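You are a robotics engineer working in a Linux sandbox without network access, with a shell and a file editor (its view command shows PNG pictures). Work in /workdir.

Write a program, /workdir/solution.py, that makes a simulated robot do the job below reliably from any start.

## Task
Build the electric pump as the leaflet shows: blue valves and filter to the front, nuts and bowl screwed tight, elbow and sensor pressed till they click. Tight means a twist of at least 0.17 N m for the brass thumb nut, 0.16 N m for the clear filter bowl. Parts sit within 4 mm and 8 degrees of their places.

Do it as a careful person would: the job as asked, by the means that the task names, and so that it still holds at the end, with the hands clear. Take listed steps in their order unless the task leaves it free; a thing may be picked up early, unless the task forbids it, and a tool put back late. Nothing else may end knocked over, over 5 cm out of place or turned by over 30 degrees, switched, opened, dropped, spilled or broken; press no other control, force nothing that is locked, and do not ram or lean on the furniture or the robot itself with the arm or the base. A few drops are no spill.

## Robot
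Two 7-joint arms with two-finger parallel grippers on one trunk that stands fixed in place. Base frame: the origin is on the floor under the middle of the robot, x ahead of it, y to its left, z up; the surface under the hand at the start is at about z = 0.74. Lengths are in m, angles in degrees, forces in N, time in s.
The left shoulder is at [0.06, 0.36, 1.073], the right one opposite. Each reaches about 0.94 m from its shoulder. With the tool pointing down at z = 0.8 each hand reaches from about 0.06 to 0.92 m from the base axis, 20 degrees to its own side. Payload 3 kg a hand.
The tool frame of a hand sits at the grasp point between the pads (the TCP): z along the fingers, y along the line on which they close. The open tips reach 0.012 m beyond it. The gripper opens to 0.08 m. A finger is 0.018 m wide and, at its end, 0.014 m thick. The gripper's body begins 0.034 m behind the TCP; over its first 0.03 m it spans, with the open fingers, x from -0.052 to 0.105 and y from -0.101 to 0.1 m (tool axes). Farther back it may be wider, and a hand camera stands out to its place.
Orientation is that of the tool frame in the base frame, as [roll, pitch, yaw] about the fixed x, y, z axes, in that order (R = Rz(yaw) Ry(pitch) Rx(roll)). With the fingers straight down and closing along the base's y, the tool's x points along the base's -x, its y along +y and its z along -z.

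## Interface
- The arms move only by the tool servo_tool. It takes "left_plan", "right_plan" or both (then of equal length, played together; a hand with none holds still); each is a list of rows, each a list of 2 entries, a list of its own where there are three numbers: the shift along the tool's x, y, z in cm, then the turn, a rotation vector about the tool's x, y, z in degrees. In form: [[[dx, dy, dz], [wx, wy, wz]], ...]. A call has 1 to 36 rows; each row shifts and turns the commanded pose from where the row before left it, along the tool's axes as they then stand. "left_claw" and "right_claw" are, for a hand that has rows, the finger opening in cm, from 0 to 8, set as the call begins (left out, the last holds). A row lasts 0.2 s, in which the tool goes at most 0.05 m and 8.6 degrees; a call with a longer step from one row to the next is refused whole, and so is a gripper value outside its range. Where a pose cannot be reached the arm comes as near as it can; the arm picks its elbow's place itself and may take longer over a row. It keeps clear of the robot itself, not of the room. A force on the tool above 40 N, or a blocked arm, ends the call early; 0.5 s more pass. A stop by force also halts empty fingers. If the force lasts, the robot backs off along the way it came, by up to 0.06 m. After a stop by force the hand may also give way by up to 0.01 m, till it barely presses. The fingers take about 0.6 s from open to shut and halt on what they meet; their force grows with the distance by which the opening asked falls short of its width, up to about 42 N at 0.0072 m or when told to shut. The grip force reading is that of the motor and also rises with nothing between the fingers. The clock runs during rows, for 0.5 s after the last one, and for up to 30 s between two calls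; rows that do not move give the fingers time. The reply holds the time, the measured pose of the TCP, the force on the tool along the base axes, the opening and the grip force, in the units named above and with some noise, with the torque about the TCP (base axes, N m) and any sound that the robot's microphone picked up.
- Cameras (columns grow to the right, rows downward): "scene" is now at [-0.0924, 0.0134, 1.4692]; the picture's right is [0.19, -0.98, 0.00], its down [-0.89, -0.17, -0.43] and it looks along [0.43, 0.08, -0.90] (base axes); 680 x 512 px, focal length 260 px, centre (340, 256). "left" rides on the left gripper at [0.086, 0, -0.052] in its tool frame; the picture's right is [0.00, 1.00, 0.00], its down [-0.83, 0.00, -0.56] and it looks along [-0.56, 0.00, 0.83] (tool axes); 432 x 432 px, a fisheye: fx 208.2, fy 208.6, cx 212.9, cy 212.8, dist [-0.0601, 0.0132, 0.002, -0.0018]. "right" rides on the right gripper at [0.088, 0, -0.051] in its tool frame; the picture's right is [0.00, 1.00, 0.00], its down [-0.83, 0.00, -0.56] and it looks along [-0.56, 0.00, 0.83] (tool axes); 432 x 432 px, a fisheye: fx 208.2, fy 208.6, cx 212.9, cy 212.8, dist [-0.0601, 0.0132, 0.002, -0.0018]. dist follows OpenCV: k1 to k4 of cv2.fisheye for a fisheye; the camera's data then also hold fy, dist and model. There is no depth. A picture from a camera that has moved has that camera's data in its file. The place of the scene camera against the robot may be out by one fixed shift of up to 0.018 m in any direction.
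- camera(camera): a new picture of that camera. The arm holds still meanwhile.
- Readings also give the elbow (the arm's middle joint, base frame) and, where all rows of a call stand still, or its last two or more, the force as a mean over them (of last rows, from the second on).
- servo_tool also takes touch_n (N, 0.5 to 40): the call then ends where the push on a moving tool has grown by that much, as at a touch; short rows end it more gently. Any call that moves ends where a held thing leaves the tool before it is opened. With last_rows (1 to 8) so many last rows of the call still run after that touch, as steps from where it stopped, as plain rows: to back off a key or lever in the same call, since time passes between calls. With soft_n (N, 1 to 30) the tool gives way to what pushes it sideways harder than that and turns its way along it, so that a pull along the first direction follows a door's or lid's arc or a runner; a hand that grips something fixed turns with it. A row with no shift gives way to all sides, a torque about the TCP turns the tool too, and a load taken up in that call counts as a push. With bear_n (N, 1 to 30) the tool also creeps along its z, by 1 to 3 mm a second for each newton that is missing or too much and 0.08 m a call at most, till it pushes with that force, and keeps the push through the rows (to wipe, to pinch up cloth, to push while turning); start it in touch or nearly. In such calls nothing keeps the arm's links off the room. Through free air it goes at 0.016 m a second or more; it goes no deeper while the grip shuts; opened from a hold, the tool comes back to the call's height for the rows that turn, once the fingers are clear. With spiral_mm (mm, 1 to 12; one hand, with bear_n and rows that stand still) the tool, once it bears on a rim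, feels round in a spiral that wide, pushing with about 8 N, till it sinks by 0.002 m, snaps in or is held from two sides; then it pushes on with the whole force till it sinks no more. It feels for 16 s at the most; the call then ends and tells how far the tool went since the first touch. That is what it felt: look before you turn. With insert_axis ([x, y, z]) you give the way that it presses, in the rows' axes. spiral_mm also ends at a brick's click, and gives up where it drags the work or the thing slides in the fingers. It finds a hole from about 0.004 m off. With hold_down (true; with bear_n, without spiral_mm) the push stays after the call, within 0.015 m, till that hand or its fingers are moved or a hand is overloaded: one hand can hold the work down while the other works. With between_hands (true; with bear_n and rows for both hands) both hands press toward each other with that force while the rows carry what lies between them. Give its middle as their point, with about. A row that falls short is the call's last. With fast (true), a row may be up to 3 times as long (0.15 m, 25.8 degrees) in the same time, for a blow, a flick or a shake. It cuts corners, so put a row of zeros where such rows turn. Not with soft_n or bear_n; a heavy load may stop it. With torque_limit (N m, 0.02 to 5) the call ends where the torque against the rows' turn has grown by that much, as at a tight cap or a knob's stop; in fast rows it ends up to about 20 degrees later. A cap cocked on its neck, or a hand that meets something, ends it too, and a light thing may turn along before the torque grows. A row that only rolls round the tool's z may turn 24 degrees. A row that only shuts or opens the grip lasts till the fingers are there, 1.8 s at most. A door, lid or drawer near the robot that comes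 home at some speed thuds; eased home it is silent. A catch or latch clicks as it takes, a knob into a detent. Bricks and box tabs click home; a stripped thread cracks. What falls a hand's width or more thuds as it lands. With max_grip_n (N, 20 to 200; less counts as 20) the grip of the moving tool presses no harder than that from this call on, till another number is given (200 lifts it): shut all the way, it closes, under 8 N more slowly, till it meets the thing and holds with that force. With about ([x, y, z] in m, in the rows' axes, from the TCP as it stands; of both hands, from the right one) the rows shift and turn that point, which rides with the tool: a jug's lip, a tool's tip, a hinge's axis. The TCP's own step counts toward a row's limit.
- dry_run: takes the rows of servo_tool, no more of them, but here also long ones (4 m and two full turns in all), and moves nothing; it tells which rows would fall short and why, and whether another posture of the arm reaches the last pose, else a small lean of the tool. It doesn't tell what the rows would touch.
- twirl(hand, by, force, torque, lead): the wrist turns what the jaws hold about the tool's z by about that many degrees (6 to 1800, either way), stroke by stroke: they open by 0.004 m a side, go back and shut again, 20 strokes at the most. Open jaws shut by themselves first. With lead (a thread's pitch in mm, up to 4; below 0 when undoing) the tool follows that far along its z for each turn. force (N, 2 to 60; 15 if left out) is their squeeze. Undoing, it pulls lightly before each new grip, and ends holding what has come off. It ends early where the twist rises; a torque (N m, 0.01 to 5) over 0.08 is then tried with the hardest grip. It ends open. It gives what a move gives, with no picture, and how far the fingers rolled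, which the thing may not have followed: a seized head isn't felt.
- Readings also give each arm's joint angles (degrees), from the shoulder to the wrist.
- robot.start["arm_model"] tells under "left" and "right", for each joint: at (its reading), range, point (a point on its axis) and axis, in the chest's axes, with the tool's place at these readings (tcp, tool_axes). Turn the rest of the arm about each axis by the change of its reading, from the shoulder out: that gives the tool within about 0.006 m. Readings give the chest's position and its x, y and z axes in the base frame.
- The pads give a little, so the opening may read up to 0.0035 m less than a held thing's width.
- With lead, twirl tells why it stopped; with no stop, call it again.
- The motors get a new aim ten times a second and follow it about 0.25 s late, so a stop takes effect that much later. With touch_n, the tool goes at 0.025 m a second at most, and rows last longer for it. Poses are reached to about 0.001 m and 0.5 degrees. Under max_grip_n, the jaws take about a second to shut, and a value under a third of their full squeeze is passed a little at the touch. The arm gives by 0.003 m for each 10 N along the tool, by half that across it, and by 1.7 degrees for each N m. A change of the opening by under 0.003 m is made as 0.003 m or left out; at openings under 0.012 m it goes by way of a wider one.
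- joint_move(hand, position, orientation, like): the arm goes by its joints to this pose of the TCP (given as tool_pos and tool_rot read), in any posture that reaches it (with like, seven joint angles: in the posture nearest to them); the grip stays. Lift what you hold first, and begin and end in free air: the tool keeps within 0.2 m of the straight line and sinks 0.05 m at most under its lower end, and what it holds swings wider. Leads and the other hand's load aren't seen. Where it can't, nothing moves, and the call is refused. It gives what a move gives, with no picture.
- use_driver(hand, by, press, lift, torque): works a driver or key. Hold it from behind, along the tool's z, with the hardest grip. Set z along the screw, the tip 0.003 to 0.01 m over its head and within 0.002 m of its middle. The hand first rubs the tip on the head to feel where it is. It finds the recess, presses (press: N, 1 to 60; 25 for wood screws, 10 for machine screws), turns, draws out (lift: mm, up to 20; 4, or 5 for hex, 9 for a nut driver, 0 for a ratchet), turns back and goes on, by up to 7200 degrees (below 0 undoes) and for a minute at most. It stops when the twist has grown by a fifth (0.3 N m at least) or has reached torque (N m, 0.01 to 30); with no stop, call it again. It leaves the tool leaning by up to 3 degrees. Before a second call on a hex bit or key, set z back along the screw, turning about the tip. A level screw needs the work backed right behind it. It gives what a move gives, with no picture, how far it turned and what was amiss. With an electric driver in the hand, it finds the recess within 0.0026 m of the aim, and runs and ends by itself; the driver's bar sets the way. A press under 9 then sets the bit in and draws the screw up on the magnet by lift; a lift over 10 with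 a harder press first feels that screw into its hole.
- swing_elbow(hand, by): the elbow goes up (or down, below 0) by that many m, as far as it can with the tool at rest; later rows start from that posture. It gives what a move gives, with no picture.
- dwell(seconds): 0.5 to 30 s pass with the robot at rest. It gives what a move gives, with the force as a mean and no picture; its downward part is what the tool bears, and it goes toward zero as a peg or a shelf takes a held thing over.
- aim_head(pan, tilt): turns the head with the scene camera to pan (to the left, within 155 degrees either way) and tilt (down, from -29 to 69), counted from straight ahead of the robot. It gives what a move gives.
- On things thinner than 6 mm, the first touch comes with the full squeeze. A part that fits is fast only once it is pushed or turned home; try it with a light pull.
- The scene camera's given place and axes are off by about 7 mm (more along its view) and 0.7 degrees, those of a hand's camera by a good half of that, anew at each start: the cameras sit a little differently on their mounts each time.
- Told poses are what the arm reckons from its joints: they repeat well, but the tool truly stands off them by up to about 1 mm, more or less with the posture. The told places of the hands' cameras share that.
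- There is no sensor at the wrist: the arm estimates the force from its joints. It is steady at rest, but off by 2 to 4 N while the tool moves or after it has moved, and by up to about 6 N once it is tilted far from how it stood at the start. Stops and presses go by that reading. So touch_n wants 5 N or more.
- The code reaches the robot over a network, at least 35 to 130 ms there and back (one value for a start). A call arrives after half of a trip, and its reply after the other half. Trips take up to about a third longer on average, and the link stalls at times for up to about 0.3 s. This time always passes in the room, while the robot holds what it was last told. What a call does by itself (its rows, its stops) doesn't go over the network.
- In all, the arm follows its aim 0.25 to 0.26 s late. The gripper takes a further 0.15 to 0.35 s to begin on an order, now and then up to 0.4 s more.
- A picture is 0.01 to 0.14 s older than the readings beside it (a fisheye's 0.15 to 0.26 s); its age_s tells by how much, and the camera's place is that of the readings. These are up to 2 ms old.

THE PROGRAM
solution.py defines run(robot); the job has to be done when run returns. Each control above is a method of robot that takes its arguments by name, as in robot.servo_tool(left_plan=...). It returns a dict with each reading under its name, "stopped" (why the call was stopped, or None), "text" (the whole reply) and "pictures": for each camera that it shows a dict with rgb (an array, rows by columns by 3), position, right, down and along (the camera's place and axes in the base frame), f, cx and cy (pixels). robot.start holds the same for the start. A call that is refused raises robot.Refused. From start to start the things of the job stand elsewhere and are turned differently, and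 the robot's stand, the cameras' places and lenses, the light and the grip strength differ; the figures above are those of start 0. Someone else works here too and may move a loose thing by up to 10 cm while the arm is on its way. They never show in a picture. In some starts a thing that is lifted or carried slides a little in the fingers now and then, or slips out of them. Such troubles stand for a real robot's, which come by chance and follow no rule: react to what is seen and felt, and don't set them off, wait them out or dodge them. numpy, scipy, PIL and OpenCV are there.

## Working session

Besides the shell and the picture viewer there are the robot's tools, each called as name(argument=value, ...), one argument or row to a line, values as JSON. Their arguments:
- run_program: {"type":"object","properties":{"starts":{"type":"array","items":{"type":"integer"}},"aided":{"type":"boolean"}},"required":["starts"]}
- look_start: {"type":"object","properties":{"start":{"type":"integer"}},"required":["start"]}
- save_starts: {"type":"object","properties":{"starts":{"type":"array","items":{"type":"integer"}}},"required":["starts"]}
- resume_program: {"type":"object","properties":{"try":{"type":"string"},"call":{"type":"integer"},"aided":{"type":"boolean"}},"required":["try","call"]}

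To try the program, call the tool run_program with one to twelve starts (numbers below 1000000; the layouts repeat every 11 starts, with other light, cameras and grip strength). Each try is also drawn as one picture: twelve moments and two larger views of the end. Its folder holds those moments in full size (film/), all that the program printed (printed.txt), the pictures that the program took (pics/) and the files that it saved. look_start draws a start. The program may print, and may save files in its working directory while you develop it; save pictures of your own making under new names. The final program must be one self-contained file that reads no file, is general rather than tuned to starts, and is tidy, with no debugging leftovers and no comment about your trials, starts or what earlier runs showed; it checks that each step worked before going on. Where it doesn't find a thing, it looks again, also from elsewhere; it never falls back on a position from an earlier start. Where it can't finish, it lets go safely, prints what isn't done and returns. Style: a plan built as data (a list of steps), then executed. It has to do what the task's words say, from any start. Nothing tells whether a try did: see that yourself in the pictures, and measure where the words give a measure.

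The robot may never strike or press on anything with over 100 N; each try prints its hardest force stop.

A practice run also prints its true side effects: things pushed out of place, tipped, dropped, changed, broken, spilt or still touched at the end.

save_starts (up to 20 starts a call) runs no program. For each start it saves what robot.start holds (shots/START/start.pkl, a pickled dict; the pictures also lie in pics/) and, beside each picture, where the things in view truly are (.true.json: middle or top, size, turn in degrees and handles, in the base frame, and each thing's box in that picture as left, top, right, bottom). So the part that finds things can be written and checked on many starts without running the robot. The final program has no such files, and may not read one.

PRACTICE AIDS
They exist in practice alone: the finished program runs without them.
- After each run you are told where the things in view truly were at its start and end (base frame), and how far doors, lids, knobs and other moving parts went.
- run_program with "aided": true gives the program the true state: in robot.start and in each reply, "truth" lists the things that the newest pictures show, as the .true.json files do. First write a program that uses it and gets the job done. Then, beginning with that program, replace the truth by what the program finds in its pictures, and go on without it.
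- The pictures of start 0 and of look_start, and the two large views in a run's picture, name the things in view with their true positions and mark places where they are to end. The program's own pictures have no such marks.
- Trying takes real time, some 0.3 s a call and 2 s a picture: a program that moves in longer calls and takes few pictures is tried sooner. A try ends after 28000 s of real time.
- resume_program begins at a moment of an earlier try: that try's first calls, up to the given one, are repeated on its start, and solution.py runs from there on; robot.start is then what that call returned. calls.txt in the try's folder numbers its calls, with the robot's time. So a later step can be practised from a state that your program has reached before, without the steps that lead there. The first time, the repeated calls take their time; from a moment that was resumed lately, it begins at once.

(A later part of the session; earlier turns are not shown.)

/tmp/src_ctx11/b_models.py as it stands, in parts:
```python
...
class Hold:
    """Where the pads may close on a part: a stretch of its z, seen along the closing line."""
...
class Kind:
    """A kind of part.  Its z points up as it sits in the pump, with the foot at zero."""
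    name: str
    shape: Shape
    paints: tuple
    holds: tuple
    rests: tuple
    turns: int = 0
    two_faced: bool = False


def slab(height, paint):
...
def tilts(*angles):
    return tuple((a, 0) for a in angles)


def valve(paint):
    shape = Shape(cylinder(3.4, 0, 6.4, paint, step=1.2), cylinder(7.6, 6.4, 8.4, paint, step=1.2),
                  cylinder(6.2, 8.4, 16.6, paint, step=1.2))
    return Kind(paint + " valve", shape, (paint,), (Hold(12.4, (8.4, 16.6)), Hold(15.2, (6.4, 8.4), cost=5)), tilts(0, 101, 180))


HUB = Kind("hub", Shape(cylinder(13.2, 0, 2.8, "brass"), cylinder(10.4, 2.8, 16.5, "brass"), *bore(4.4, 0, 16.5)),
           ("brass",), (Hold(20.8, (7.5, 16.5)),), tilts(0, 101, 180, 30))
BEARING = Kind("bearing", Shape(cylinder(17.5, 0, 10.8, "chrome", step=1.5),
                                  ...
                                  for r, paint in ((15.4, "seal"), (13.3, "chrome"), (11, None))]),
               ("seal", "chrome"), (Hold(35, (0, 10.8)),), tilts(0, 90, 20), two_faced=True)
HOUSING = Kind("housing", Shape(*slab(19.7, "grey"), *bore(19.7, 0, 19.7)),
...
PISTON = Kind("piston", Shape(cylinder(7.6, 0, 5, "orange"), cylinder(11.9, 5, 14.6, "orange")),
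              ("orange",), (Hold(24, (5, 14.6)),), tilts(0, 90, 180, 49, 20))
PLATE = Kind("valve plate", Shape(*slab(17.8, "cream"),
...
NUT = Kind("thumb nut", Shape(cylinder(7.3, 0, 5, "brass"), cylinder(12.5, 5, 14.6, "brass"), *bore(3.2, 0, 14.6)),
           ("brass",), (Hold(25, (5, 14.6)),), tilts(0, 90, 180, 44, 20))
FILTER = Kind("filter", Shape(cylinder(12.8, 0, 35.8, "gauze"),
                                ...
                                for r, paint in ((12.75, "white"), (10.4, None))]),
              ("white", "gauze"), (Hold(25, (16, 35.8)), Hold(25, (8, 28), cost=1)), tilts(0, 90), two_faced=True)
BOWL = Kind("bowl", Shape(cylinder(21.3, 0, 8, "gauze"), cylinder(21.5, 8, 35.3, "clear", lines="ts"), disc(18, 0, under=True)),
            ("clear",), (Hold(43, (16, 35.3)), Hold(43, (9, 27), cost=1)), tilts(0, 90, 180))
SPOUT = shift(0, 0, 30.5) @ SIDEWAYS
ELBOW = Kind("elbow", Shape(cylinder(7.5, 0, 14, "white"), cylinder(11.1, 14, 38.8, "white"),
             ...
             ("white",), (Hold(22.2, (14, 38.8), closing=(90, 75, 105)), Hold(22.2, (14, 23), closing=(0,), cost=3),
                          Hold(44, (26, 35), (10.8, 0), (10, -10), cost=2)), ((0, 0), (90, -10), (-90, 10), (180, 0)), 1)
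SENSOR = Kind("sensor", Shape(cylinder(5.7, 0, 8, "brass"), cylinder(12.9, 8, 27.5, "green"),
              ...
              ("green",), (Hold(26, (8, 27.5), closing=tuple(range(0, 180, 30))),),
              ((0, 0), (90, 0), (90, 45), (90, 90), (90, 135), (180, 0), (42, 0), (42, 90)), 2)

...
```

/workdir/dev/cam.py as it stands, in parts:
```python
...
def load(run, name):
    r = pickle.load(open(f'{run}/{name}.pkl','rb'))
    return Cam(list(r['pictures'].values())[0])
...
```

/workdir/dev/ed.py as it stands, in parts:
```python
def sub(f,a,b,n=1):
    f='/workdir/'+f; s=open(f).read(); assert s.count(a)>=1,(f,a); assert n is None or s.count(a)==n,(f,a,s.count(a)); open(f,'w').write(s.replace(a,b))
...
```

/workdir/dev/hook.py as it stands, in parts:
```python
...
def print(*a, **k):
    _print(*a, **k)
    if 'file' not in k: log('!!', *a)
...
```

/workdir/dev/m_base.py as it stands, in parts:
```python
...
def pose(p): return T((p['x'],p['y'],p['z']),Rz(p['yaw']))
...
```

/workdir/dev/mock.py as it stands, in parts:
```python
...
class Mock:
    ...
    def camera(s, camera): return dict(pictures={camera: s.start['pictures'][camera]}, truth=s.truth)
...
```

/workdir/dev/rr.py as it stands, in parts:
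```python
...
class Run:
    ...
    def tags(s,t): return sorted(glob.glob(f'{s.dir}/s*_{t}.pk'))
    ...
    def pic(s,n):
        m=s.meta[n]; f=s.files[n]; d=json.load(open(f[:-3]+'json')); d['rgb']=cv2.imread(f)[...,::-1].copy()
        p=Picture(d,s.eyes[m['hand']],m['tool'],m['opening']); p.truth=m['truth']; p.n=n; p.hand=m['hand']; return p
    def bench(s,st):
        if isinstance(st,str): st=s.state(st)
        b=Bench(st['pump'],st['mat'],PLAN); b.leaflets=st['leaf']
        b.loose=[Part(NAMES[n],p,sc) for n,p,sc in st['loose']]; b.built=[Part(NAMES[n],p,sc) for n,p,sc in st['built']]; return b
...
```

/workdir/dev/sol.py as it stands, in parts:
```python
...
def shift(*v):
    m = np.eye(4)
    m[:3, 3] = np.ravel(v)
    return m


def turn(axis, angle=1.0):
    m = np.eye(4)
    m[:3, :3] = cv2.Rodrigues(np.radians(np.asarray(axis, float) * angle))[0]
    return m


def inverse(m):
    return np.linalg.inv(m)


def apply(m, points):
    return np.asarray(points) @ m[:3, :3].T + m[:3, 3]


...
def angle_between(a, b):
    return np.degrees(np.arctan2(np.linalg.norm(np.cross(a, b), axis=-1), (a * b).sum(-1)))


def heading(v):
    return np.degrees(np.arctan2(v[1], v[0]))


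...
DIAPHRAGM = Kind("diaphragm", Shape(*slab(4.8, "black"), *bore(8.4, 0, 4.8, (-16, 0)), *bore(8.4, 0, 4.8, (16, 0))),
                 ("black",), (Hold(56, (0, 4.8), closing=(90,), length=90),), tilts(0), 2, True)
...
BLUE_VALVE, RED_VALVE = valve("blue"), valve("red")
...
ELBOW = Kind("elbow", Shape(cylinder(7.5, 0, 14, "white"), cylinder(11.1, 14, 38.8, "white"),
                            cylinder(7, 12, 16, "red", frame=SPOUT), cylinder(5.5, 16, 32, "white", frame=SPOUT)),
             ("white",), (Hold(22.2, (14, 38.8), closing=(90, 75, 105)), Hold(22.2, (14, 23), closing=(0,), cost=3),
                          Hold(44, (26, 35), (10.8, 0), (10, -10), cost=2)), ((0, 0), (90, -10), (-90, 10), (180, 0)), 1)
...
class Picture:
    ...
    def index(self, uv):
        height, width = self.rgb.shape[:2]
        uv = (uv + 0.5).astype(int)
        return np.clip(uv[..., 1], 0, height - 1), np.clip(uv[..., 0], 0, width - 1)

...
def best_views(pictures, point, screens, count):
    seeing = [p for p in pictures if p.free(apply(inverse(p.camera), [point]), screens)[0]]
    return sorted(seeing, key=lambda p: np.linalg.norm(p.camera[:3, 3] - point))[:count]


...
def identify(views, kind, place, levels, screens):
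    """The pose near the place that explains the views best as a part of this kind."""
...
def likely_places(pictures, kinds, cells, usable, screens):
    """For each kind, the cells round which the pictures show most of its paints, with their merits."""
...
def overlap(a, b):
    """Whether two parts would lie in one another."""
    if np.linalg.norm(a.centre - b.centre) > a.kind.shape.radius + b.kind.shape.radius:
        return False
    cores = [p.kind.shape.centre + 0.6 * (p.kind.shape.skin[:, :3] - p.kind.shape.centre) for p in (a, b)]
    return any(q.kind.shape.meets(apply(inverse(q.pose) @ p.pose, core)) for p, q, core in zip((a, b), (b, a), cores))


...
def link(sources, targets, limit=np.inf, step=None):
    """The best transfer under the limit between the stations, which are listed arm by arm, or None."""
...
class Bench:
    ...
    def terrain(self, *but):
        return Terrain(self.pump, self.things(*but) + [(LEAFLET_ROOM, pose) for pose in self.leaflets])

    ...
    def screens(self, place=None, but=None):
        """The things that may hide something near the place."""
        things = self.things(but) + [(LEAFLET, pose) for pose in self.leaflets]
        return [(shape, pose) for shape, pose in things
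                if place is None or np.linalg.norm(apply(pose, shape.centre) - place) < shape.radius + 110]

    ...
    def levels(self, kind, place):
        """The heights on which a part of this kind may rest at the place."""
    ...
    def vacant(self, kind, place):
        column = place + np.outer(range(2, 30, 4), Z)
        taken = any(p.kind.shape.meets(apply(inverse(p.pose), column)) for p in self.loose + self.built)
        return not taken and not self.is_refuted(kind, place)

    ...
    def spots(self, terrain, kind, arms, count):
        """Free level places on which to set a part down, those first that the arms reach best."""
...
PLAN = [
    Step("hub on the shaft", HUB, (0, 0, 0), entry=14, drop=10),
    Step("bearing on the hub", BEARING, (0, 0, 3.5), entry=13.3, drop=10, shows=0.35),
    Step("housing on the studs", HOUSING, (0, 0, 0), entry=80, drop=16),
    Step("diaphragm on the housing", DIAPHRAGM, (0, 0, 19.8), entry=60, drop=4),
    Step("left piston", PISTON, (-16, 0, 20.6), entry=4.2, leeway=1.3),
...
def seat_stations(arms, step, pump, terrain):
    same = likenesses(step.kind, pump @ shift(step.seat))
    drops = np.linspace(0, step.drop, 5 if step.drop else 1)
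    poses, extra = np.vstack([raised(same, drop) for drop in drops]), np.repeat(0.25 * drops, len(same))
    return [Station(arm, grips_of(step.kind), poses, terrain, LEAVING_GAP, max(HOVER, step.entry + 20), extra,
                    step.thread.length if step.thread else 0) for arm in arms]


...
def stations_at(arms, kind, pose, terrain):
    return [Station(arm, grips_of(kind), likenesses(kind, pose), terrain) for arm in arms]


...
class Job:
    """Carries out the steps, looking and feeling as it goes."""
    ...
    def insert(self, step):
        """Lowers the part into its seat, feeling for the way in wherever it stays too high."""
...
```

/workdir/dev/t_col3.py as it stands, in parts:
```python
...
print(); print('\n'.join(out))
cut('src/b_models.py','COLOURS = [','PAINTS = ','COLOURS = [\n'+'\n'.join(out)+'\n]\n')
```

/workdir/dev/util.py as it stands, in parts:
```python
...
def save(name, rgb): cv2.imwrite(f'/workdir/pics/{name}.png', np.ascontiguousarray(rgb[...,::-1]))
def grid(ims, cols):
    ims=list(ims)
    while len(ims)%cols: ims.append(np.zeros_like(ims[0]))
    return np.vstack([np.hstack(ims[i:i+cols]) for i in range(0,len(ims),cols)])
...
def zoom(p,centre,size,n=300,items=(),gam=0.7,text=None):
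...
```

```bash
cd /workdir; for r in runs/*_start431 runs/*_start442; do echo $r; sed -n '/== housing/,$p' $r/log.txt | grep " take \| slide \|pull\|!!\| mat " | cut -c1-110 | tr '\n' '|' | sed 's/[0-9]* [0-9]*s //g'; echo; done;  sed -n '/== left piston/,$p' runs/026_start486/log.txt | grep " take \| slide \|pull\|!!\| mat " | cut -c1-110 | tr '\n' '|' | sed 's/[0-9]* [0-9]*s //g'; cd dev; cat > t_d.py <<'E'
from rr import *
import time, mock, sys, sol
rob=mock.Mock(0); job=Job(rob); arms=job.arms
r=Run('026_start475')
for tag in ('s0126_choose','s0135_choose'):
    b=r.bench(tag); P=inverse(b.pump); print(tag,(P@b.mat)[:3,3].round(),[(p.kind.name[-6:],apply(P,p.centre)[:2].round().tolist()) for p in b.loose])
    part=[p for p in b.loose if p.kind is DIAPHRAGM][0]; ter=b.terrain(part)
    src=stations_at(arms,DIAPHRAGM,part.pose,ter); seats=seat_stations(arms,PLAN[3],b.pump,ter)
    for i in (0,1):
        for nm,s in (('src',src),('seat',seats)):
            t=link(s[i:i+1],s[i:i+1]); print(' ',arms[i].name,nm,t and round(t.cost/2,1))
    print('  spots',[apply(P,s).round() for s in b.spots(ter,DIAPHRAGM,arms,3)])
E
export OMP_NUM_THREADS=1 OPENBLAS_NUM_THREADS=1; python3 t_d.py
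```

```text
runs/021_start431
take housing [ -27. -137.] right c10 20 20 (0, 0, 0)|pull mat right [-69.9  -3.9  -0. ]|  mat [ 41.7 -66.9] 0.3|take diaphragm [212.  78.] right c25 0 0 to [  76. -116.]|take diaphragm [  76. -116.] left c9 0 0 (0, 0, 19.8)|take piston [194. -39.] left c5 0 0 (-16, 0, 20.6)|take piston [ 443. -111.] right c11 0 0 to [  76. -116.]|take piston [  75. -115.] left c5 0 0 (16, 0, 20.6)|take valve plate [-175.  -97.] left c3 0 0 (0, 0, 25)|take red valve [ 241. -150.] left c4 0 0 (-16, 12, 36.7)|take red valve [ 350. -142.] left c5 10 10 (16, 12, 36.7)|take blue valve [ 203. -163.] left c4 0 0 (-16, -12, 36.7)|take blue valve [ 278. -152.] left c5 10 10 (16, -12, 36.7)|take pump head [-320.  -83.] left c2 0 0 (0, 0, 42.8)|take thumb nut [316. -84.] right c11 0 0 to [  76. -116.]|take thumb nut [  76. -115.] left c5 0 0 (-42, 0, 69.5)|take thumb nut [314. -19.] right c11 0 0 to [  76. -116.]|take thumb nut [  76. -116.] left c5 0 0 (42, 0, 69.5)|take filter [308.  58.] right c2 10 10 (0, -48, 61)|take bowl [372.  90.] right c6 0 0 (0, -48, 73.7)|take elbow [393. -79.] left c8 30 30 (0, 41, 57.3)|!! Stopped: '>' not supported between instances of 'float' and 'dict'.  Not done: elbow in the rear |  mat [ 2.  -1.2] -2.0|
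runs/024_start442
take housing [ -26. -137.] right c10 20 20 (0, 0, 0)|pull mat right [-69.9  -4.1  -0. ]|  mat [ 46.3 -67.9] 0.3|take diaphragm [217.  78.] right c25 0 0 to [  76. -116.]|slide diaphragm [  76. -116.] left c15 [-8.2 18.3] 0|take diaphragm [ 68. -96.] left c9 0 0 (0, 0, 19.8)|!! diaphragm on the housing: the diaphragm did not stay in its seat|take diaphragm [  71. -103.] left c11 0 0 (0, 0, 19.8)|take piston [199. -40.] left c5 0 0 (-16, 0, 20.6)|take piston [ 445. -110.] right c11 0 0 to [  76. -116.]|!! right piston: the piston is no longer there|take piston [ 484. -145.] right c11 10 10 (16, 0, 20.6)|take valve plate [-175.  -97.] left c3 0 0 (0, 0, 25)|take red valve [ 246. -150.] left c4 0 0 (-16, 12, 36.7)|take red valve [ 356. -141.] left c5 10 10 (16, 12, 36.7)|take blue valve [ 209. -163.] left c3 0 0 (-16, -12, 36.7)|take blue valve [ 284. -153.] left c5 10 10 (16, -12, 36.7)|take pump head [-319.  -84.] left c2 0 0 (0, 0, 42.8)|take thumb nut [321. -84.] right c11 0 0 to [  76. -116.]|take thumb nut [  76. -116.] left c5 0 0 (-42, 0, 69.5)|take thumb nut [318. -19.] right c11 0 0 to [  76. -116.]|take thumb nut [  76. -116.] left c5 0 0 (42, 0, 69.5)|take filter [313.  62.] right c2 10 10 (0, -48, 61)|take bowl [376.  89.] right c8 0 0 (0, -48, 73.7)|take elbow [397. -80.] left c8 30 30 (0, 41, 57.3)|!! elbow in the rear port: the elbow lies otherwise than it seemed|take elbow [399. -78.] right c8 30 30 (0, 41, 57.3)|take sensor [383. -15.] right c5 8 10 (0, 0, 62.8)|!! The pump is built.|  mat [ 46.9 -67.6] 0.2|  mat [0.  1.2] -3.4|
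take piston [283.  31.] right c7 20 20 (-16, 0, 20.6)|take piston [ 450. -115.] right c18 28 30 to [ 100. -116.]|take piston [ 101. -114.] left c5 0 0 (16, 0, 20.6)|take valve plate [-175.  -97.] left c3 0 0 (0, 0, 25)|take red valve [331. -79.] left c7 20 20 (-16, 12, 36.7)|take red valve [439. -72.] right c6 10 10 (16, 12, 36.7)|take blue valve [290. -93.] left c5 10 10 (-16, -12, 36.7)|take blue valve [366. -83.] right c5 10 10 (16, -12, 36.7)|take pump head [-320.  -84.] left c2 0 0 (0, 0, 42.8)|take thumb nut [405. -14.] right c11 0 0 to [ 100. -116.]|take thumb nut [  99. -116.] left c5 0 0 (-42, 0, 69.5)|take thumb nut [401.  51.] right c13 10 10 to [ 100. -116.]|take thumb nut [ 100. -117.] left c5 0 0 (42, 0, 69.5)|take filter [400. 130.] right c9 31 30 (0, -48, 61)|!! bowl over the filter: there is no way to take the bowl|!! Stopped: no bowl is to be found.  Not done: bowl over the filter; elbow in the rear port; sensor |  mat [134.6  -1. ] -0.2|  mat [-0.2  1.5] -0.2|s0126_choose [ 299.   42. -101.] [(' plate', [-175.0, -97.0]), ('phragm', [231.0, 148.0]), ('p head', [-320.0, -84.0]), ('mb nut', [337.0, -16.0]), ('mb nut', [334.0, 49.0]), ('piston', [214.0, 29.0]), ('piston', [445.0, -110.0]), (' valve', [261.0, -82.0]), (' valve', [371.0, -75.0]), (' valve', [224.0, -96.0]), (' valve', [299.0, -85.0]), ('filter', [328.0, 129.0]), ('elbow', [413.0, -11.0]), ('bowl', [392.0, 158.0]), ('sensor', [398.0, 52.0])]
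  left src None
  left seat 3.1
  right src None
  right seat 5.7
  spots [array([  88., -116., -101.]), array([  16., -116., -101.]), array([ -56., -116., -101.])]
s0135_choose [ 304.  -18. -101.] [(' plate', [-175.0, -97.0]), ('phragm', [236.0, 89.0]), ('p head', [-320.0, -84.0]), ('mb nut', [342.0, -75.0]), ('mb nut', [338.0, -10.0]), ('piston', [219.0, -30.0]), ('piston', [445.0, -110.0]), (' valve', [265.0, -141.0]), (' valve', [375.0, -134.0]), (' valve', [228.0, -155.0]), (' valve', [303.0, -145.0]), ('filter', [333.0, 70.0]), ('elbow', [417.0, -71.0]), ('bowl', [397.0, 99.0]), ('sensor', [403.0, -7.0])]
  left src None
  left seat 3.1
  right src 3.4
  right seat 5.7
  spots [array([  88., -116., -101.]), array([  16., -116., -101.]), array([ -56., -116., -101.])]
```

View /workdir/runs/026_start476/film.png

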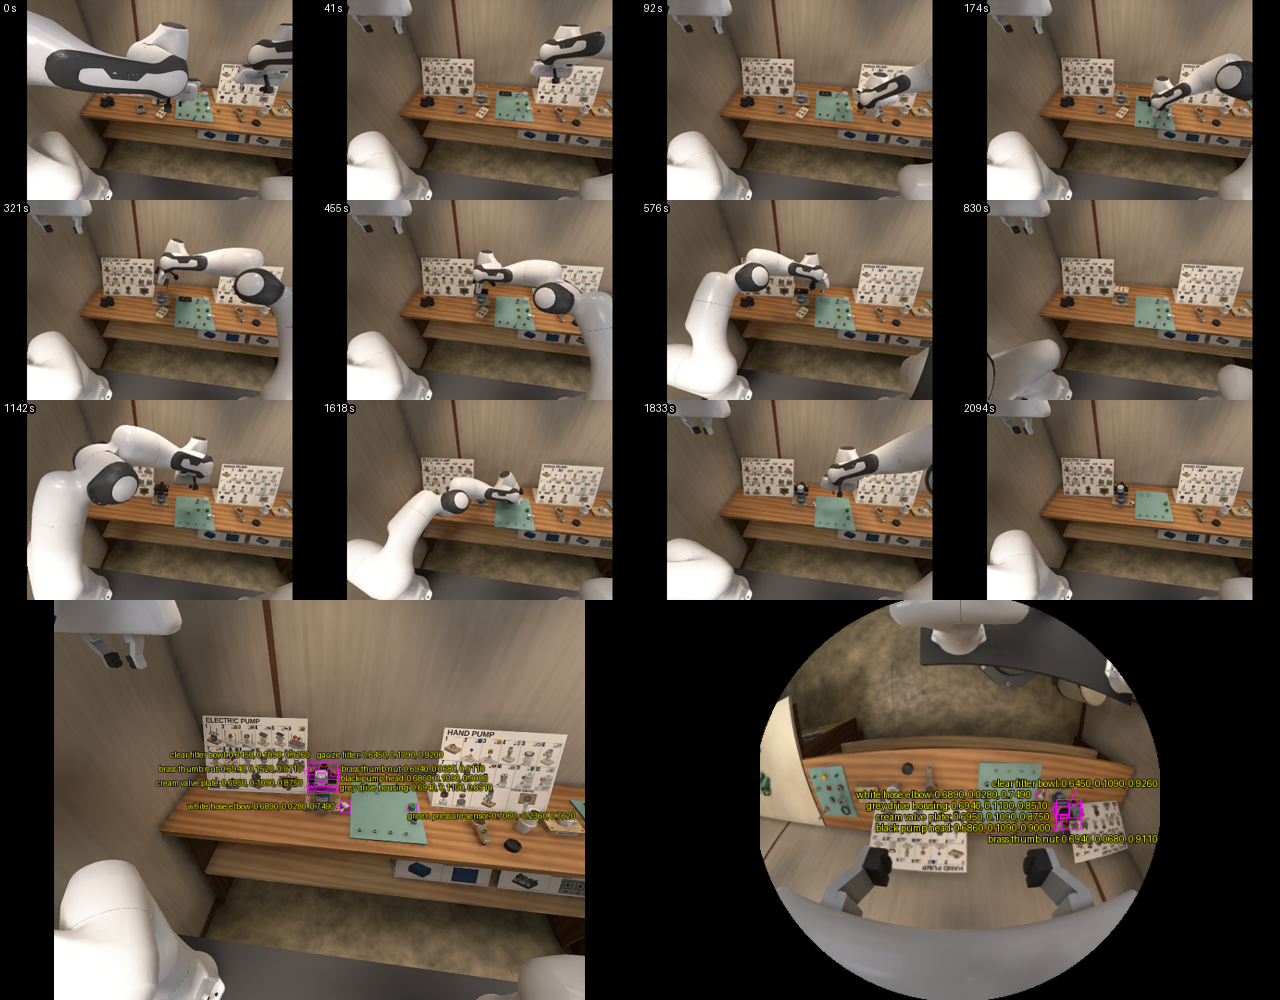

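```bash
cd /workdir/dev; cat > t_fk.py <<'E'
from rr import *
import mock
rob=mock.Mock(0); m=rob.start['arm_model']['left']; chest=np.array(rob.start['chest position'])*1000
print(np.array(m['range']).round())
def fk(q):
    T=np.eye(4); pts=[]
    for a,at,p,ax in zip(q,m['at'],m['point'],m['axis']):
        p=np.array(p)*1000; pts.append((apply(T,p)+chest).round().tolist()); T=T@shift(p)@turn(np.array(ax),a-at)@shift(-p)
    ax6=None
    return pts,(apply(T,np.array(m['tcp'])*1000)+chest).round()
for q in ([55,-62,-96,157,-76,70,-142],[69,-64,-110,156,-88,64,-130],[-117,-78,122,46,58,77,24]): print(q,*fk(q))
r=Run('026_start483'); b=r.bench(r.tags('choose')[-1]); print('leaf',b.leaflets[0][:3,3],heading(b.leaflets[0][:3,0]))
for n in (255,258,260): 
    if n in r.meta: print(n,r.meta[n]['hand'],r.meta[n]['tool'][:3].round(2).tolist())
r=Run('026_start476'); b=r.bench(r.tags('choose')[-1]); c=np.array([689,28,752.])
L=[]
for n in r.meta:
    if n>560:
        p=r.pic(n); L.append((np.linalg.norm(p.camera[:3,3]-c),n))
print(sorted(L)[:8])
r2=Run('026_start481'); L2=[]
for n in r2.meta:
    if n>240: p=r2.pic(n); L2.append((np.linalg.norm(p.camera[:3,3]-(430,229,890)),n))
print(sorted(L2)[:8])
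pickle.dump((sorted(L)[:4],sorted(L2)[:4]),open('/tmp/L.pk','wb'))
E
python3 t_fk.py; grep -n "def zoom" -A10 util.py; grep -n "def grid" -A6 util.py; grep -n "def save" -A3 util.py; cat ../src/c_vision2.py
```

```text
[[-164.  164.]
 [ -99.   99.]
 [-164.  164.]
 [   6.  174.]
 [-164.  164.]
 [ -33.  179.]
 [-209.  119.]]
[55, -62, -96, 157, -76, 70, -142] [[60.0, 360.0, 1073.0], [60.0, 360.0, 1073.0], [-100.0, 589.0, 1222.0], [-35.0, 639.0, 1214.0], [305.0, 545.0, 1042.0], [305.0, 545.0, 1042.0], [365.0, 502.0, 925.0]] [347. 497. 826.]
[69, -64, -110, 156, -88, 64, -130] [[60.0, 360.0, 1073.0], [60.0, 360.0, 1073.0], [-42.0, 625.0, 1212.0], [26.0, 665.0, 1186.0], [319.0, 509.0, 976.0], [319.0, 509.0, 976.0], [370.0, 450.0, 862.0]] [354. 446. 763.]
[-117, -78, 122, 46, 58, 77, 24] [[60.0, 360.0, 1073.0], [60.0, 360.0, 1073.0], [200.0, 85.0, 1139.0], [267.0, 109.0, 1096.0], [588.0, -113.0, 1050.0], [588.0, -113.0, 1050.0], [668.0, -148.0, 943.0]] [ 668. -147.  843.]
leaf [511.62 507.75 740.  ] -98.90028246299094
255 right [[-0.75, 0.64, -0.14, 548.9], [0.64, 0.76, 0.1, 151.9], [0.17, -0.01, -0.99, 968.5]]
258 left [[0.96, 0.21, -0.17, 348.3], [0.21, -0.98, -0.04, 499.3], [-0.17, -0.0, -0.98, 828.8]]
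260 left [[0.96, 0.22, -0.17, 358.2], [0.22, -0.97, -0.04, 451.1], [-0.18, 0.01, -0.98, 814.8]]
[(np.float64(260.2891936350297), 662), (np.float64(265.60070029032886), 641), (np.float64(265.8631102714762), 567), (np.float64(273.50153629459385), 624), (np.float64(275.2380260783474), 575), (np.float64(277.4435947497423), 613), (np.float64(277.59556213031436), 584), (np.float64(284.7080697861959), 651)]
[(np.float64(121.94085428673223), 267), (np.float64(129.45233968225028), 305), (np.float64(132.937639066319), 248), (np.float64(136.595273479533), 275), (np.float64(150.1935127552089), 303), (np.float64(180.39253831823868), 265), (np.float64(184.21826653917648), 273), (np.float64(214.01970777078608), 246)]
30:def zoom(p,centre,size,n=300,items=(),gam=0.7,text=None):
31-    t=np.array(centre,float); c=p.camera[:3,3]; d=unit(t-c); a=np.cross(d,Z)
32-    if np.linalg.norm(a)<0.2: a=np.cross(d,X)
33-    a=unit(a); b=np.cross(d,a); i,j=np.meshgrid(*[(np.arange(n)-n/2+.5)*size/n]*2)
34-    im=cv2.remap(p.rgb,p.project(t+i[...,None]*a+j[...,None]*b).astype(np.float32),None,cv2.INTER_CUBIC)
35-    im=(255*(im/255.)**gam).astype(np.uint8)
36-    for k,(shape,pose) in enumerate(items):
37-        P=apply(pose,p.outline(shape,inverse(p.camera)@pose)[0])-c; P=P*(((t-c)@d)/(P@d))[:,None]+c-t
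38-        for x,y in zip(P@a*n/size+n/2-.5,P@b*n/size+n/2-.5): cv2.circle(im,(int(x*16),int(y*16)),12,[(255,0,255),(0,255,255)][k%2],-1,cv2.LINE_AA,4)
39-    if text: cv2.putText(im,text,(2,12),0,0.42,(255,255,0),1,cv2.LINE_AA)
40-    return im
4:def grid(ims, cols):
5-    ims=list(ims)
6-    while len(ims)%cols: ims.append(np.zeros_like(ims[0]))
7-    return np.vstack([np.hstack(ims[i:i+cols]) for i in range(0,len(ims),cols)])
8-EYES={}
9-def eye_of(run,h):
10-    k=(run.rstrip('/').split('start')[-1],h)
3:def save(name, rgb): cv2.imwrite(f'/workdir/pics/{name}.png', np.ascontiguousarray(rgb[...,::-1]))
4-def grid(ims, cols):
5-    ims=list(ims)
6-    while len(ims)%cols: ims.append(np.zeros_like(ims[0]))


# ---------------------------------------------------------------- finding things

# Scores of a match between a shape and the pictures.
PLAIN, FAIR, FAINT, POOR, HOPELESS = 0.8, 0.45, 0.38, 0.33, 0.15
CELL, TILT_COST = 3, 0.01
# A part rests at a tilt as slight as this only where an edge props it up.
PROPPED = 30


@dataclass(eq=False)
class Part:
    """A part as it was seen.  The score tells that it is there, the merit which of two poses is the right one."""
    kind: Kind
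    pose: np.ndarray
    score: float = 1
    sharpness: float = 0
    views: list = field(default_factory=list)
    misses: int = 0

    @property
    def merit(self):
        return self.score + 0.65 * self.sharpness

    @property
    def centre(self):
        return apply(self.pose, self.kind.shape.centre)

    @property
    def thing(self):
        return self.kind.shape, self.pose


def better(a, b):
    return b if a is None or b.merit > a.merit else a


def square(reach, step):
    """Level offsets on a grid."""
    line = np.arange(-int(reach / step), int(reach / step) + 1) * step
    return np.stack(np.meshgrid(line, line, [0.0]), -1).reshape(-1, 3)


def scan(pictures, shape, pose, offsets=np.zeros((1, 3)), screens=()):
    """The best score of a shape over some shifts of a pose, and the pose that has it."""
    scores, weights = zip(*[p.match(shape, pose, offsets, screens) for p in pictures])
    scores = np.dot(weights, scores) / (sum(weights) + 1e-6)
    return scores.max(), shift(offsets[scores.argmax()]) @ pose


def locate(pictures, shape, pose, reach, yaws, screens=()):
    """The score and pose of a large thing that stands within reach of the pose."""
    turned = [nudge(pose, np.r_[0, 0, 0, 0, 0, yaw], pose[:3, 3]) for yaw in yaws]
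    rough = sorted((scan(pictures, shape, p, square(reach, 5), screens) for p in turned), key=lambda r: -r[0])
    fitted = [refine(pictures, shape, p, [8, 8, 0, 0, 0, 3], (6, 4, 3, 2), screens) for _, p in rough[:3]]
    return max((scan(pictures, shape, p, screens=screens) for p in fitted), key=lambda r: r[0])


def find_mat(picture):
    """The rough pose of the nearest green mat in a picture of the whole bench, or None."""
    cells = np.stack(np.meshgrid(np.arange(150, 1150, 5), np.arange(-700, 700, 5), [TABLE_HEIGHT]), -1)[:, :, 0]
    uv = picture.project(cells)
    lightness, redness, _ = np.moveaxis(picture.colours()[picture.index(uv)], 2, 0)
    seen = picture.inside(uv) & (lightness > np.median(lightness) - 0.3)
    green = np.uint8(seen & (redness < np.percentile(redness[seen], 3) + 0.06))
    green = cv2.morphologyEx(cv2.morphologyEx(green, cv2.MORPH_OPEN, np.ones((3, 3))), cv2.MORPH_CLOSE, np.ones((9, 9)))
    count, labels = cv2.connectedComponents(green)
    boxes = [cv2.minAreaRect(np.float32(cells[labels == k][:, :2])) for k in range(1, count)]
    boxes = [box for box in boxes if np.abs(np.sort(box[1]) - MAT_SIZE).max() < 55]
    if not boxes:
        return None
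    centre, _, angle = min(boxes, key=lambda box: np.hypot(*box[0]))
    return shift(*centre, TABLE_HEIGHT) @ turn(Z, (angle + 45) % 90 - 135)


def learn_cast(pictures, mat):
    """Takes a camera's colour cast from how it shows the mat."""
    points, seen = apply(mat, square(100, 8) + Z * MAT_HEIGHT), []
    for p in pictures:
        free = p.free(apply(inverse(p.camera), points))
        seen.append(p.colours()[p.index(p.project(points[free]))])
    seen = np.vstack(seen)
    if len(seen) > 100:
        pictures[0].eye.cast = np.median(seen, axis=0) - next(row[1] for row in COLOURS if row[0] == "mat")


def best_views(pictures, point, screens, count):
    seeing = [p for p in pictures if p.free(apply(inverse(p.camera), [point]), screens)[0]]
    return sorted(seeing, key=lambda p: np.linalg.norm(p.camera[:3, 3] - point))[:count]


@functools.cache
def resting_poses(kind, tilt, roll):
    """Poses of a part that rests so on the level z = 0, with its middle over the origin."""
    flat = tilt % 180 == 0
    yaws = [0] if flat and not kind.turns else range(0, 360 // (kind.turns if flat else 1), 12 if kind.turns else 30)
    poses = [turn(Z, yaw) @ turn(X, tilt) @ turn(Z, roll) @ shift(-kind.shape.centre) for yaw in yaws]
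    return [shift(0, 0, -apply(pose, kind.shape.corners)[:, 2].min()) @ pose for pose in poses]


def settle(views, kind, pose, screens):
    """The part fitted to the views: at the height and tilt of the pose, unless it clearly lies otherwise."""
    best = None
    for spread, handicap in (([3, 3, 0, 0, 0, 8], 0), ([2, 2, 3, 0, 0, 5], 0.1), ([2, 2, 3, 10, 10, 5], 0.11)):
        pose = refine(views, kind.shape, pose, spread, (2.5, 1.5) if best else (4, 2.5, 1.5), screens)
        score = scan(views, kind.shape, pose, screens=screens)[0]
        sharpness = np.mean([p.sharpness(kind.shape, pose, screens) for p in views])
        best = better(best, Part(kind, pose, score - handicap, sharpness))
    return best


def identify(views, kind, place, levels, screens):
    """The pose near the place that explains the views best as a part of this kind."""
    step = max(1.2 * np.linalg.norm(views[0].camera[:3, 3] - place) / views[0].focal[0], 0.05 * kind.shape.radius)
    reach = 3 + 0.36 * kind.shape.radius
    offsets, best = square(reach, max(step, reach / 6)), None
    for rests in (kind.rests[:1], [rest for rest in kind.rests[1:] if len(levels) > 1 or not 0 < rest[0] <= PROPPED]):
        rough = []
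        for level, rest in itertools.product(levels, rests):
            scans = [scan(views[:4], kind.shape, shift(*place[:2], level) @ pose, offsets, screens) for pose in resting_poses(kind, *rest)]
            handicap = 0.03 * min(kind.rests.index(rest), 2)
            rough += [(score, handicap, pose) for score, pose in sorted(scans, key=lambda r: -r[0])[:3 if len(rests) == 1 else 2]]
        for score, handicap, pose in sorted(rough, key=lambda r: r[1] - r[0])[:5]:
            if best is None or score > best.score - 0.12:
                part = settle(views, kind, pose, screens)
                best = better(best, replace(part, score=part.score - handicap))
        if not 0 < best.score < PLAIN:
            return best
    _, pose = scan(views[:4], kind.shape, best.pose, square(kind.shape.radius, max(step, reach / 6)), screens)
    return better(best, settle(views, kind, pose, screens)) if distance(pose, best.pose) > reach / 2 else best


def see_held(picture, kind, held):
    """The pose of a part in the tool's frame: as it was taken, unless it has clearly slid down or swung between the pads."""
    shape, tool = kind.shape, picture.tool
    across = unit(np.cross(tool[:3, 1], Z))
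    axes = np.c_[across, tool[:3, 1], np.cross(across, tool[:3, 1])]
    slides, guesses = np.arange(-2, 13.0), []
    for tilt in range(-24, 25, 4):
        pose = tool @ shift(0, 0, PAD_MIDDLE) @ turn(Y, tilt) @ shift(0, 0, -PAD_MIDDLE) @ held
        scores = picture.match(shape, pose, np.outer(-slides, axes[:, 2]), ())[0] - TILT_COST * abs(tilt) - 0.004 * np.abs(slides)
        guesses.append((scores.max(), shift(-slides[scores.argmax()] * axes[:, 2]) @ pose))
    best = taken = Part(kind, tool @ held, max(0.25, scan([picture], shape, tool @ held)[0] + 0.04))
    for pose in [taken.pose] + [pose for _, pose in sorted(guesses, key=lambda g: -g[0])[:2]]:
        pose = refine([picture], shape, pose, [0.5, 0.3, 1.2, 0.2, 0.6, 0.1], (3, 2, 1.5), (), axes)
        best = better(best, Part(kind, pose, scan([picture], shape, pose)[0] - TILT_COST * swerve(pose, taken.pose)))
    return held if distance(best.pose, taken.pose) < 3 and swerve(best.pose, taken.pose) < 5 else inverse(tool) @ best.pose


def likely_places(pictures, kinds, cells, usable, screens):
    """For each kind, the cells round which the pictures show most of its paints, with their merits."""
    sights, places = {}, {}
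    for height in (9, 20):
        points, sights[height] = cells[usable] + Z * height, []
        for p in pictures:
            q = apply(inverse(p.camera), points)
            far = np.linalg.norm(q, axis=1)
            near = np.flatnonzero(far < 480)
            near = near[p.free(q[near], screens)]
            sights[height].append((p, near, p.pixels(q[near]), (300 / far[near]) ** 3))
    for kind in kinds:
        total, weight = np.zeros(usable.sum()), np.full(usable.sum(), 0.1)
        for p, near, uv, share in sights[9 if kind.shape.high[2] < 17 else 20]:
            total[near] += share * np.max([p.paint_match(uv, PAINTS.index(paint)) for paint in kind.paints], axis=0)
            weight[near] += share
        merit = np.zeros(usable.shape, np.float32)
        merit[usable] = np.maximum(total / weight + 0.2, 0)
        size = np.mean((kind.shape.high - kind.shape.low)[:2]) / 2 / CELL
        merit = cv2.GaussianBlur(merit, (0, 0), 0.65 * size) - 0.7 * cv2.GaussianBlur(merit, (0, 0), 1.5 * size)
        peaks = usable & (merit > 0.02) & (merit == cv2.dilate(merit, np.ones((2 * int(size) + 1,) * 2)))
        places[kind] = sorted(zip(merit[peaks], cells[peaks]), key=lambda peak: -peak[0])
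    return places


def overlap(a, b):
    """Whether two parts would lie in one another."""
    if np.linalg.norm(a.centre - b.centre) > a.kind.shape.radius + b.kind.shape.radius:
        return False
    cores = [p.kind.shape.centre + 0.6 * (p.kind.shape.skin[:, :3] - p.kind.shape.centre) for p in (a, b)]
    return any(q.kind.shape.meets(apply(inverse(q.pose) @ p.pose, core)) for p, q, core in zip((a, b), (b, a), cores))
```

View /workdir/runs/026_start483/film.png

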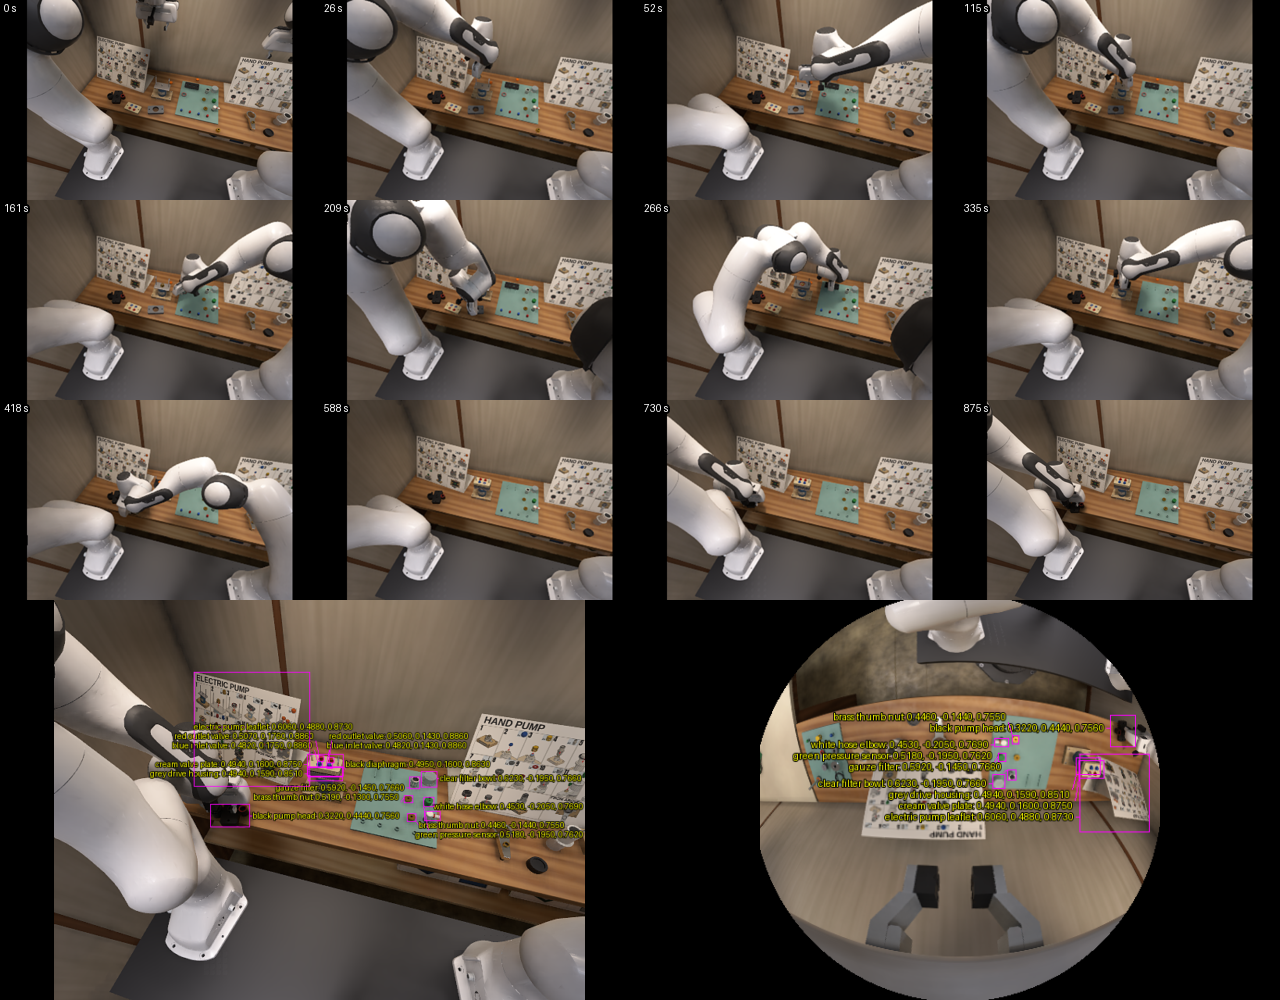

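```bash
cd /workdir/dev; cat > t_z.py <<'E'
from rr import *
L,L2=pickle.load(open('/tmp/L.pk','rb'))
r=Run('026_start476'); r2=Run('026_start481')
ims=[zoom(r.pic(n),(689,28,752),110,280,text=str(n)) for _,n in L]+[zoom(r2.pic(n),(430,229,890),70,280,text=str(n)) for _,n in L2]
save('lost',grid(ims,4))
print([ (t['name'],t['centre'],t['tilt'],t['yaw'],t.get('foot_top_z')) for t in r.meta[662]['truth'] if 'elbow' in t['name']])
print([ (t['name'],t['centre'],t['tilt'],t['yaw'],t.get('foot_top_z')) for t in r2.meta[267]['truth'] if 'red' in t['name']])
for rr_,kind,pics,c in ((r,ELBOW,[n for n in r.meta if 560<n<=567],(689,28,740)),(r,ELBOW,[n for n in r.meta if 568<n<=586],(689,28,740)),(r2,RED_VALVE,[n for n in r2.meta if 240<n<=248],(430,229,884))):
    b=rr_.bench(rr_.tags('choose')[-1] if kind is RED_VALVE else 's0549_choose'); b.loose=[p for p in b.loose if p.kind is not kind]; P=[rr_.pic(n) for n in pics]; c=np.array(c,float)
    cells,usable=b.cells(); usable&=np.linalg.norm((cells-c)[...,:2],axis=-1)<260
    pl=likely_places(P,[kind],cells,usable,b.screens())[kind]
    print(kind.name,pics,[(round(float(m),2),p.round().tolist(),b.vacant(kind,p)) for m,p in pl[:5]])
    scr=b.screens(c); views=best_views(P,c+Z*17,scr,4); print(' views',[v.n for v in views],'levels',b.levels(kind,c))
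    if views:
        q=identify(views,kind,c,b.levels(kind,c),scr); print(' ident',q.score,q.centre,angle_between(q.pose[:3,2],Z),[p.kind.name for p in b.built if overlap(q,p)])
E
export OMP_NUM_THREADS=1 OPENBLAS_NUM_THREADS=1; python3 t_z.py
```

```text
[('white hose elbow', [0.66, 0.021, 0.762], 161, 88.0, [0.736, 0.788])]
[('red outlet valve', [0.43, 0.229, 0.89], 37, 145.0, [0.877, 0.904]), ('red outlet valve', [0.456, 0.226, 0.886], 0, 180.0, [0.878, 0.895])]
elbow [563, 565, 567] [(0.36, [661.0, 4.0, 740.0], True), (0.34, [713.0, 145.0, 904.0], True), (0.11, [788.0, 157.0, 740.0], True), (0.1, [674.0, 154.0, 904.0], True), (0.05, [737.0, 217.0, 740.0], True)]
 views [567, 563, 565] levels [np.float64(740.1753465057438), np.float64(761.1753465057438)]
 ident 0.2351814474657699 [673.91  12.64 749.39] 90.0 []
elbow [569, 571, 573, 575, 578, 580, 582, 584, 586] [(0.3, [661.0, 1.0, 740.0], True), (0.13, [716.0, 151.0, 904.0], True), (0.05, [740.0, 223.0, 740.0], True)]
 views [584, 582, 586, 580] levels [np.float64(740.1753465057438), np.float64(761.1753465057438)]
 ident 0.27319056070505454 [669.88   5.69 759.58] 0.0 []
red valve [244, 246, 248] [(0.56, [429.0, 231.0, 884.0], True), (0.27, [447.0, 198.0, 884.0], True), (0.25, [447.0, 228.0, 884.0], True), (0.1, [331.0, 56.0, 748.0], False), (0.1, [552.0, 225.0, 740.0], True)]
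 views [248, 246, 244] levels [np.float64(883.7377407622207), np.float64(877.6377407622208), np.float64(877.6377407622208)]
 ident 0.5909582046851483 [432.4  229.92 885.94] 0.0 ['valve plate']
```

View /workdir/pics/lost.png

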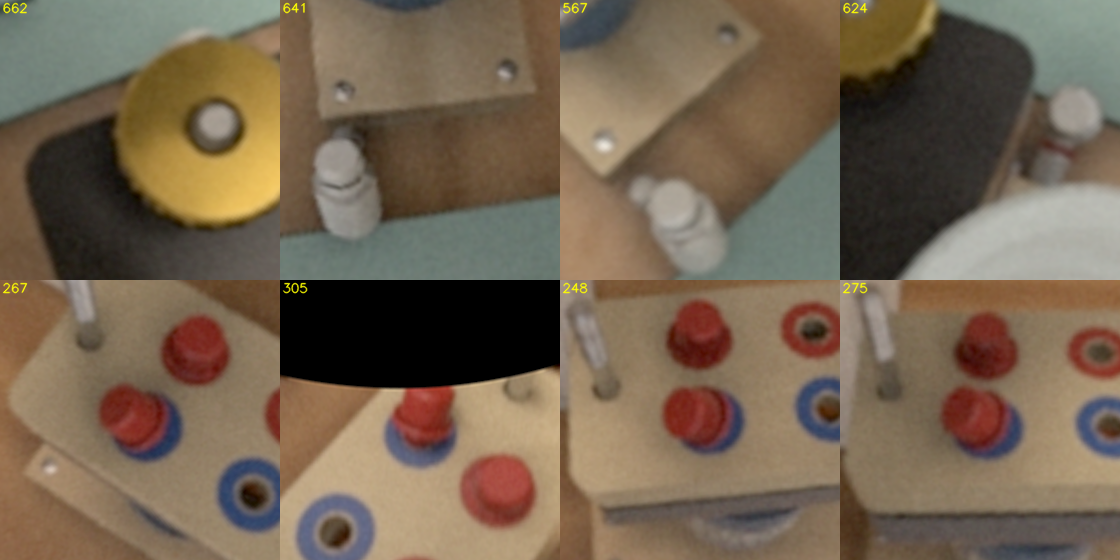

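```bash
cd /workdir; cp -r src /tmp/src_026; python3 - <<'E'
import sys; sys.path.insert(0,'dev')
from ed import sub
# propped rests
sub('src/c_vision2.py','''# A part rests at a tilt as slight as this only where an edge props it up.
PROPPED = 30
''','')
sub('src/c_vision2.py','''    for rests in (kind.rests[:1], [rest for rest in kind.rests[1:] if len(levels) > 1 or not 0 < rest[0] <= PROPPED]):''',
'''    for rests in (kind.rests[:1], kind.rests[1:] + kind.propped * (len(levels) > 1)):''')
sub('src/c_vision2.py','handicap = 0.03 * min(kind.rests.index(rest), 2)','handicap = 0.03 * (kind.rests.index(rest) if rest in kind.rests[:2] else 2)')
sub('src/b_models.py','''    """A kind of part.  Its z points up as it sits in the pump, with the foot at zero."""''','''    """A kind of part.  Its z points up as it sits in the pump, with the foot at zero.

    The rests are the tilts and rolls at which it lies on level ground; at the propped ones it leans on an edge.
    """''')
sub('src/b_models.py','''    two_faced: bool = False
''','''    two_faced: bool = False
    propped: tuple = ()
''')
sub('src/b_models.py','''Hold(15.2, (6.4, 8.4), cost=5)), tilts(0, 101, 180))''','''Hold(15.2, (6.4, 8.4), cost=5)),
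                tilts(0, 101, 180), propped=tilts(35, 75, 125))''')
sub('src/b_models.py','tilts(0, 101, 180, 30))','tilts(0, 101, 180), propped=tilts(30, 75, 125, 160))')
sub('src/b_models.py','tilts(0, 90, 20), two_faced=True)','tilts(0, 90), two_faced=True, propped=tilts(20, 40))')
sub('src/b_models.py','tilts(0, 90, 180, 49, 20))','tilts(0, 90, 180, 49), propped=tilts(20, 160))')
sub('src/b_models.py','tilts(0, 90, 180, 44, 20))','tilts(0, 90, 180, 44), propped=tilts(20, 160))')
sub('src/b_models.py','''((0, 0), (90, -10), (-90, 10), (180, 0)), 1)''','''
             ((0, 0), (90, -10), (-90, 10), (180, 0)), 1,
             propped=((160, -90), (70, -10), (110, -10), (-70, 10), (-110, 10), (90, -35), (-90, 35), (90, 15), (-90, -15)))''')
sub('src/b_models.py','''(42, 0), (42, 90)), 2)''','''(42, 0), (42, 90)), 2,
              propped=tilts(70, 110, 160))''')
sub('src/b_models.py','tilts(0, 90), two_faced=True)\nBOWL','tilts(0, 90), two_faced=True,\n              propped=tilts(75))\nBOWL')
sub('src/b_models.py','tilts(0, 90, 180))\nSPOUT','tilts(0, 90, 180), propped=tilts(12, 75, 105, 168))\nSPOUT')
E
sed -i 's/cost=2)), $/cost=2)),/' src/b_models.py; grep -n "propped" src/*.py | cut -c1-160; grep -n "PROPPED" src/*.py dev/hook.py; python3 build.py --lib; cd dev; sed -i 's/(689,28,740)/(661,4,740)/g; /^ims=/d; /^save/d' t_z.py; export OMP_NUM_THREADS=1 OPENBLAS_NUM_THREADS=1; time python3 t_z.py | tail -9
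```

```text
src/b_models.py:59:    The rests are the tilts and rolls at which it lies on level ground; at the propped ones it leans on an edge.
src/b_models.py:68:    propped: tuple = ()
src/b_models.py:83:                tilts(0, 101, 180), propped=tilts(35, 75, 125))
src/b_models.py:87:           ("brass",), (Hold(20.8, (7.5, 16.5)),), tilts(0, 101, 180), propped=tilts(30, 75, 125, 160))
src/b_models.py:91:               ("seal", "chrome"), (Hold(35, (0, 10.8)),), tilts(0, 90), two_faced=True, propped=tilts(20, 40))
src/b_models.py:97:              ("orange",), (Hold(24, (5, 14.6)),), tilts(0, 90, 180, 49), propped=tilts(20, 160))
src/b_models.py:113:           ("brass",), (Hold(25, (5, 14.6)),), tilts(0, 90, 180, 44), propped=tilts(20, 160))
src/b_models.py:118:              propped=tilts(75))
src/b_models.py:120:            ("clear",), (Hold(43, (16, 35.3)), Hold(43, (9, 27), cost=1)), tilts(0, 90, 180), propped=tilts(12, 75, 105, 168))
src/b_models.py:127:             propped=((160, -90), (70, -10), (110, -10), (-70, 10), (-110, 10), (90, -35), (-90, 35), (90, 15), (-90, -15)))
src/b_models.py:132:              propped=tilts(70, 110, 160))
src/c_vision2.py:116:    for rests in (kind.rests[:1], kind.rests[1:] + kind.propped * (len(levels) > 1)):
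elbow [563, 565, 567] [(0.36, [661.0, 4.0, 740.0], True), (0.34, [713.0, 145.0, 904.0], True), (0.11, [788.0, 157.0, 740.0], True), (0.1, [674.0, 154.0, 904.0], True), (0.1, [637.0, -242.0, 748.0], False)]
 views [567, 563, 565] levels [np.float64(740.1753465057438), np.float64(748.1753465057438)]
 ident 0.5062721685313283 [661.02  15.04 763.05] 160.0 []
elbow [569, 571, 573, 575, 578, 580, 582, 584, 586] [(0.3, [661.0, 1.0, 740.0], True), (0.13, [716.0, 151.0, 904.0], True), (0.08, [637.0, -239.0, 748.0], False), (0.05, [740.0, 223.0, 740.0], True)]
 views [584, 575, 582, 580] levels [np.float64(740.1753465057438), np.float64(748.1753465057438)]
 ident 0.4863179531288408 [661.59  14.86 763.05] 160.0 []
red valve [244, 246, 248] [(0.56, [429.0, 231.0, 884.0], True), (0.27, [447.0, 198.0, 884.0], True), (0.25, [447.0, 228.0, 884.0], True), (0.1, [331.0, 56.0, 748.0], False), (0.1, [552.0, 225.0, 740.0], True)]
 views [248, 246, 244] levels [np.float64(883.7377407622207), np.float64(877.6377407622208), np.float64(877.6377407622208)]
 ident 0.5909582046851483 [432.4  229.92 885.94] 0.0 ['valve plate']
real	0m39.934s
user	0m39.755s
sys	0m0.176s
```

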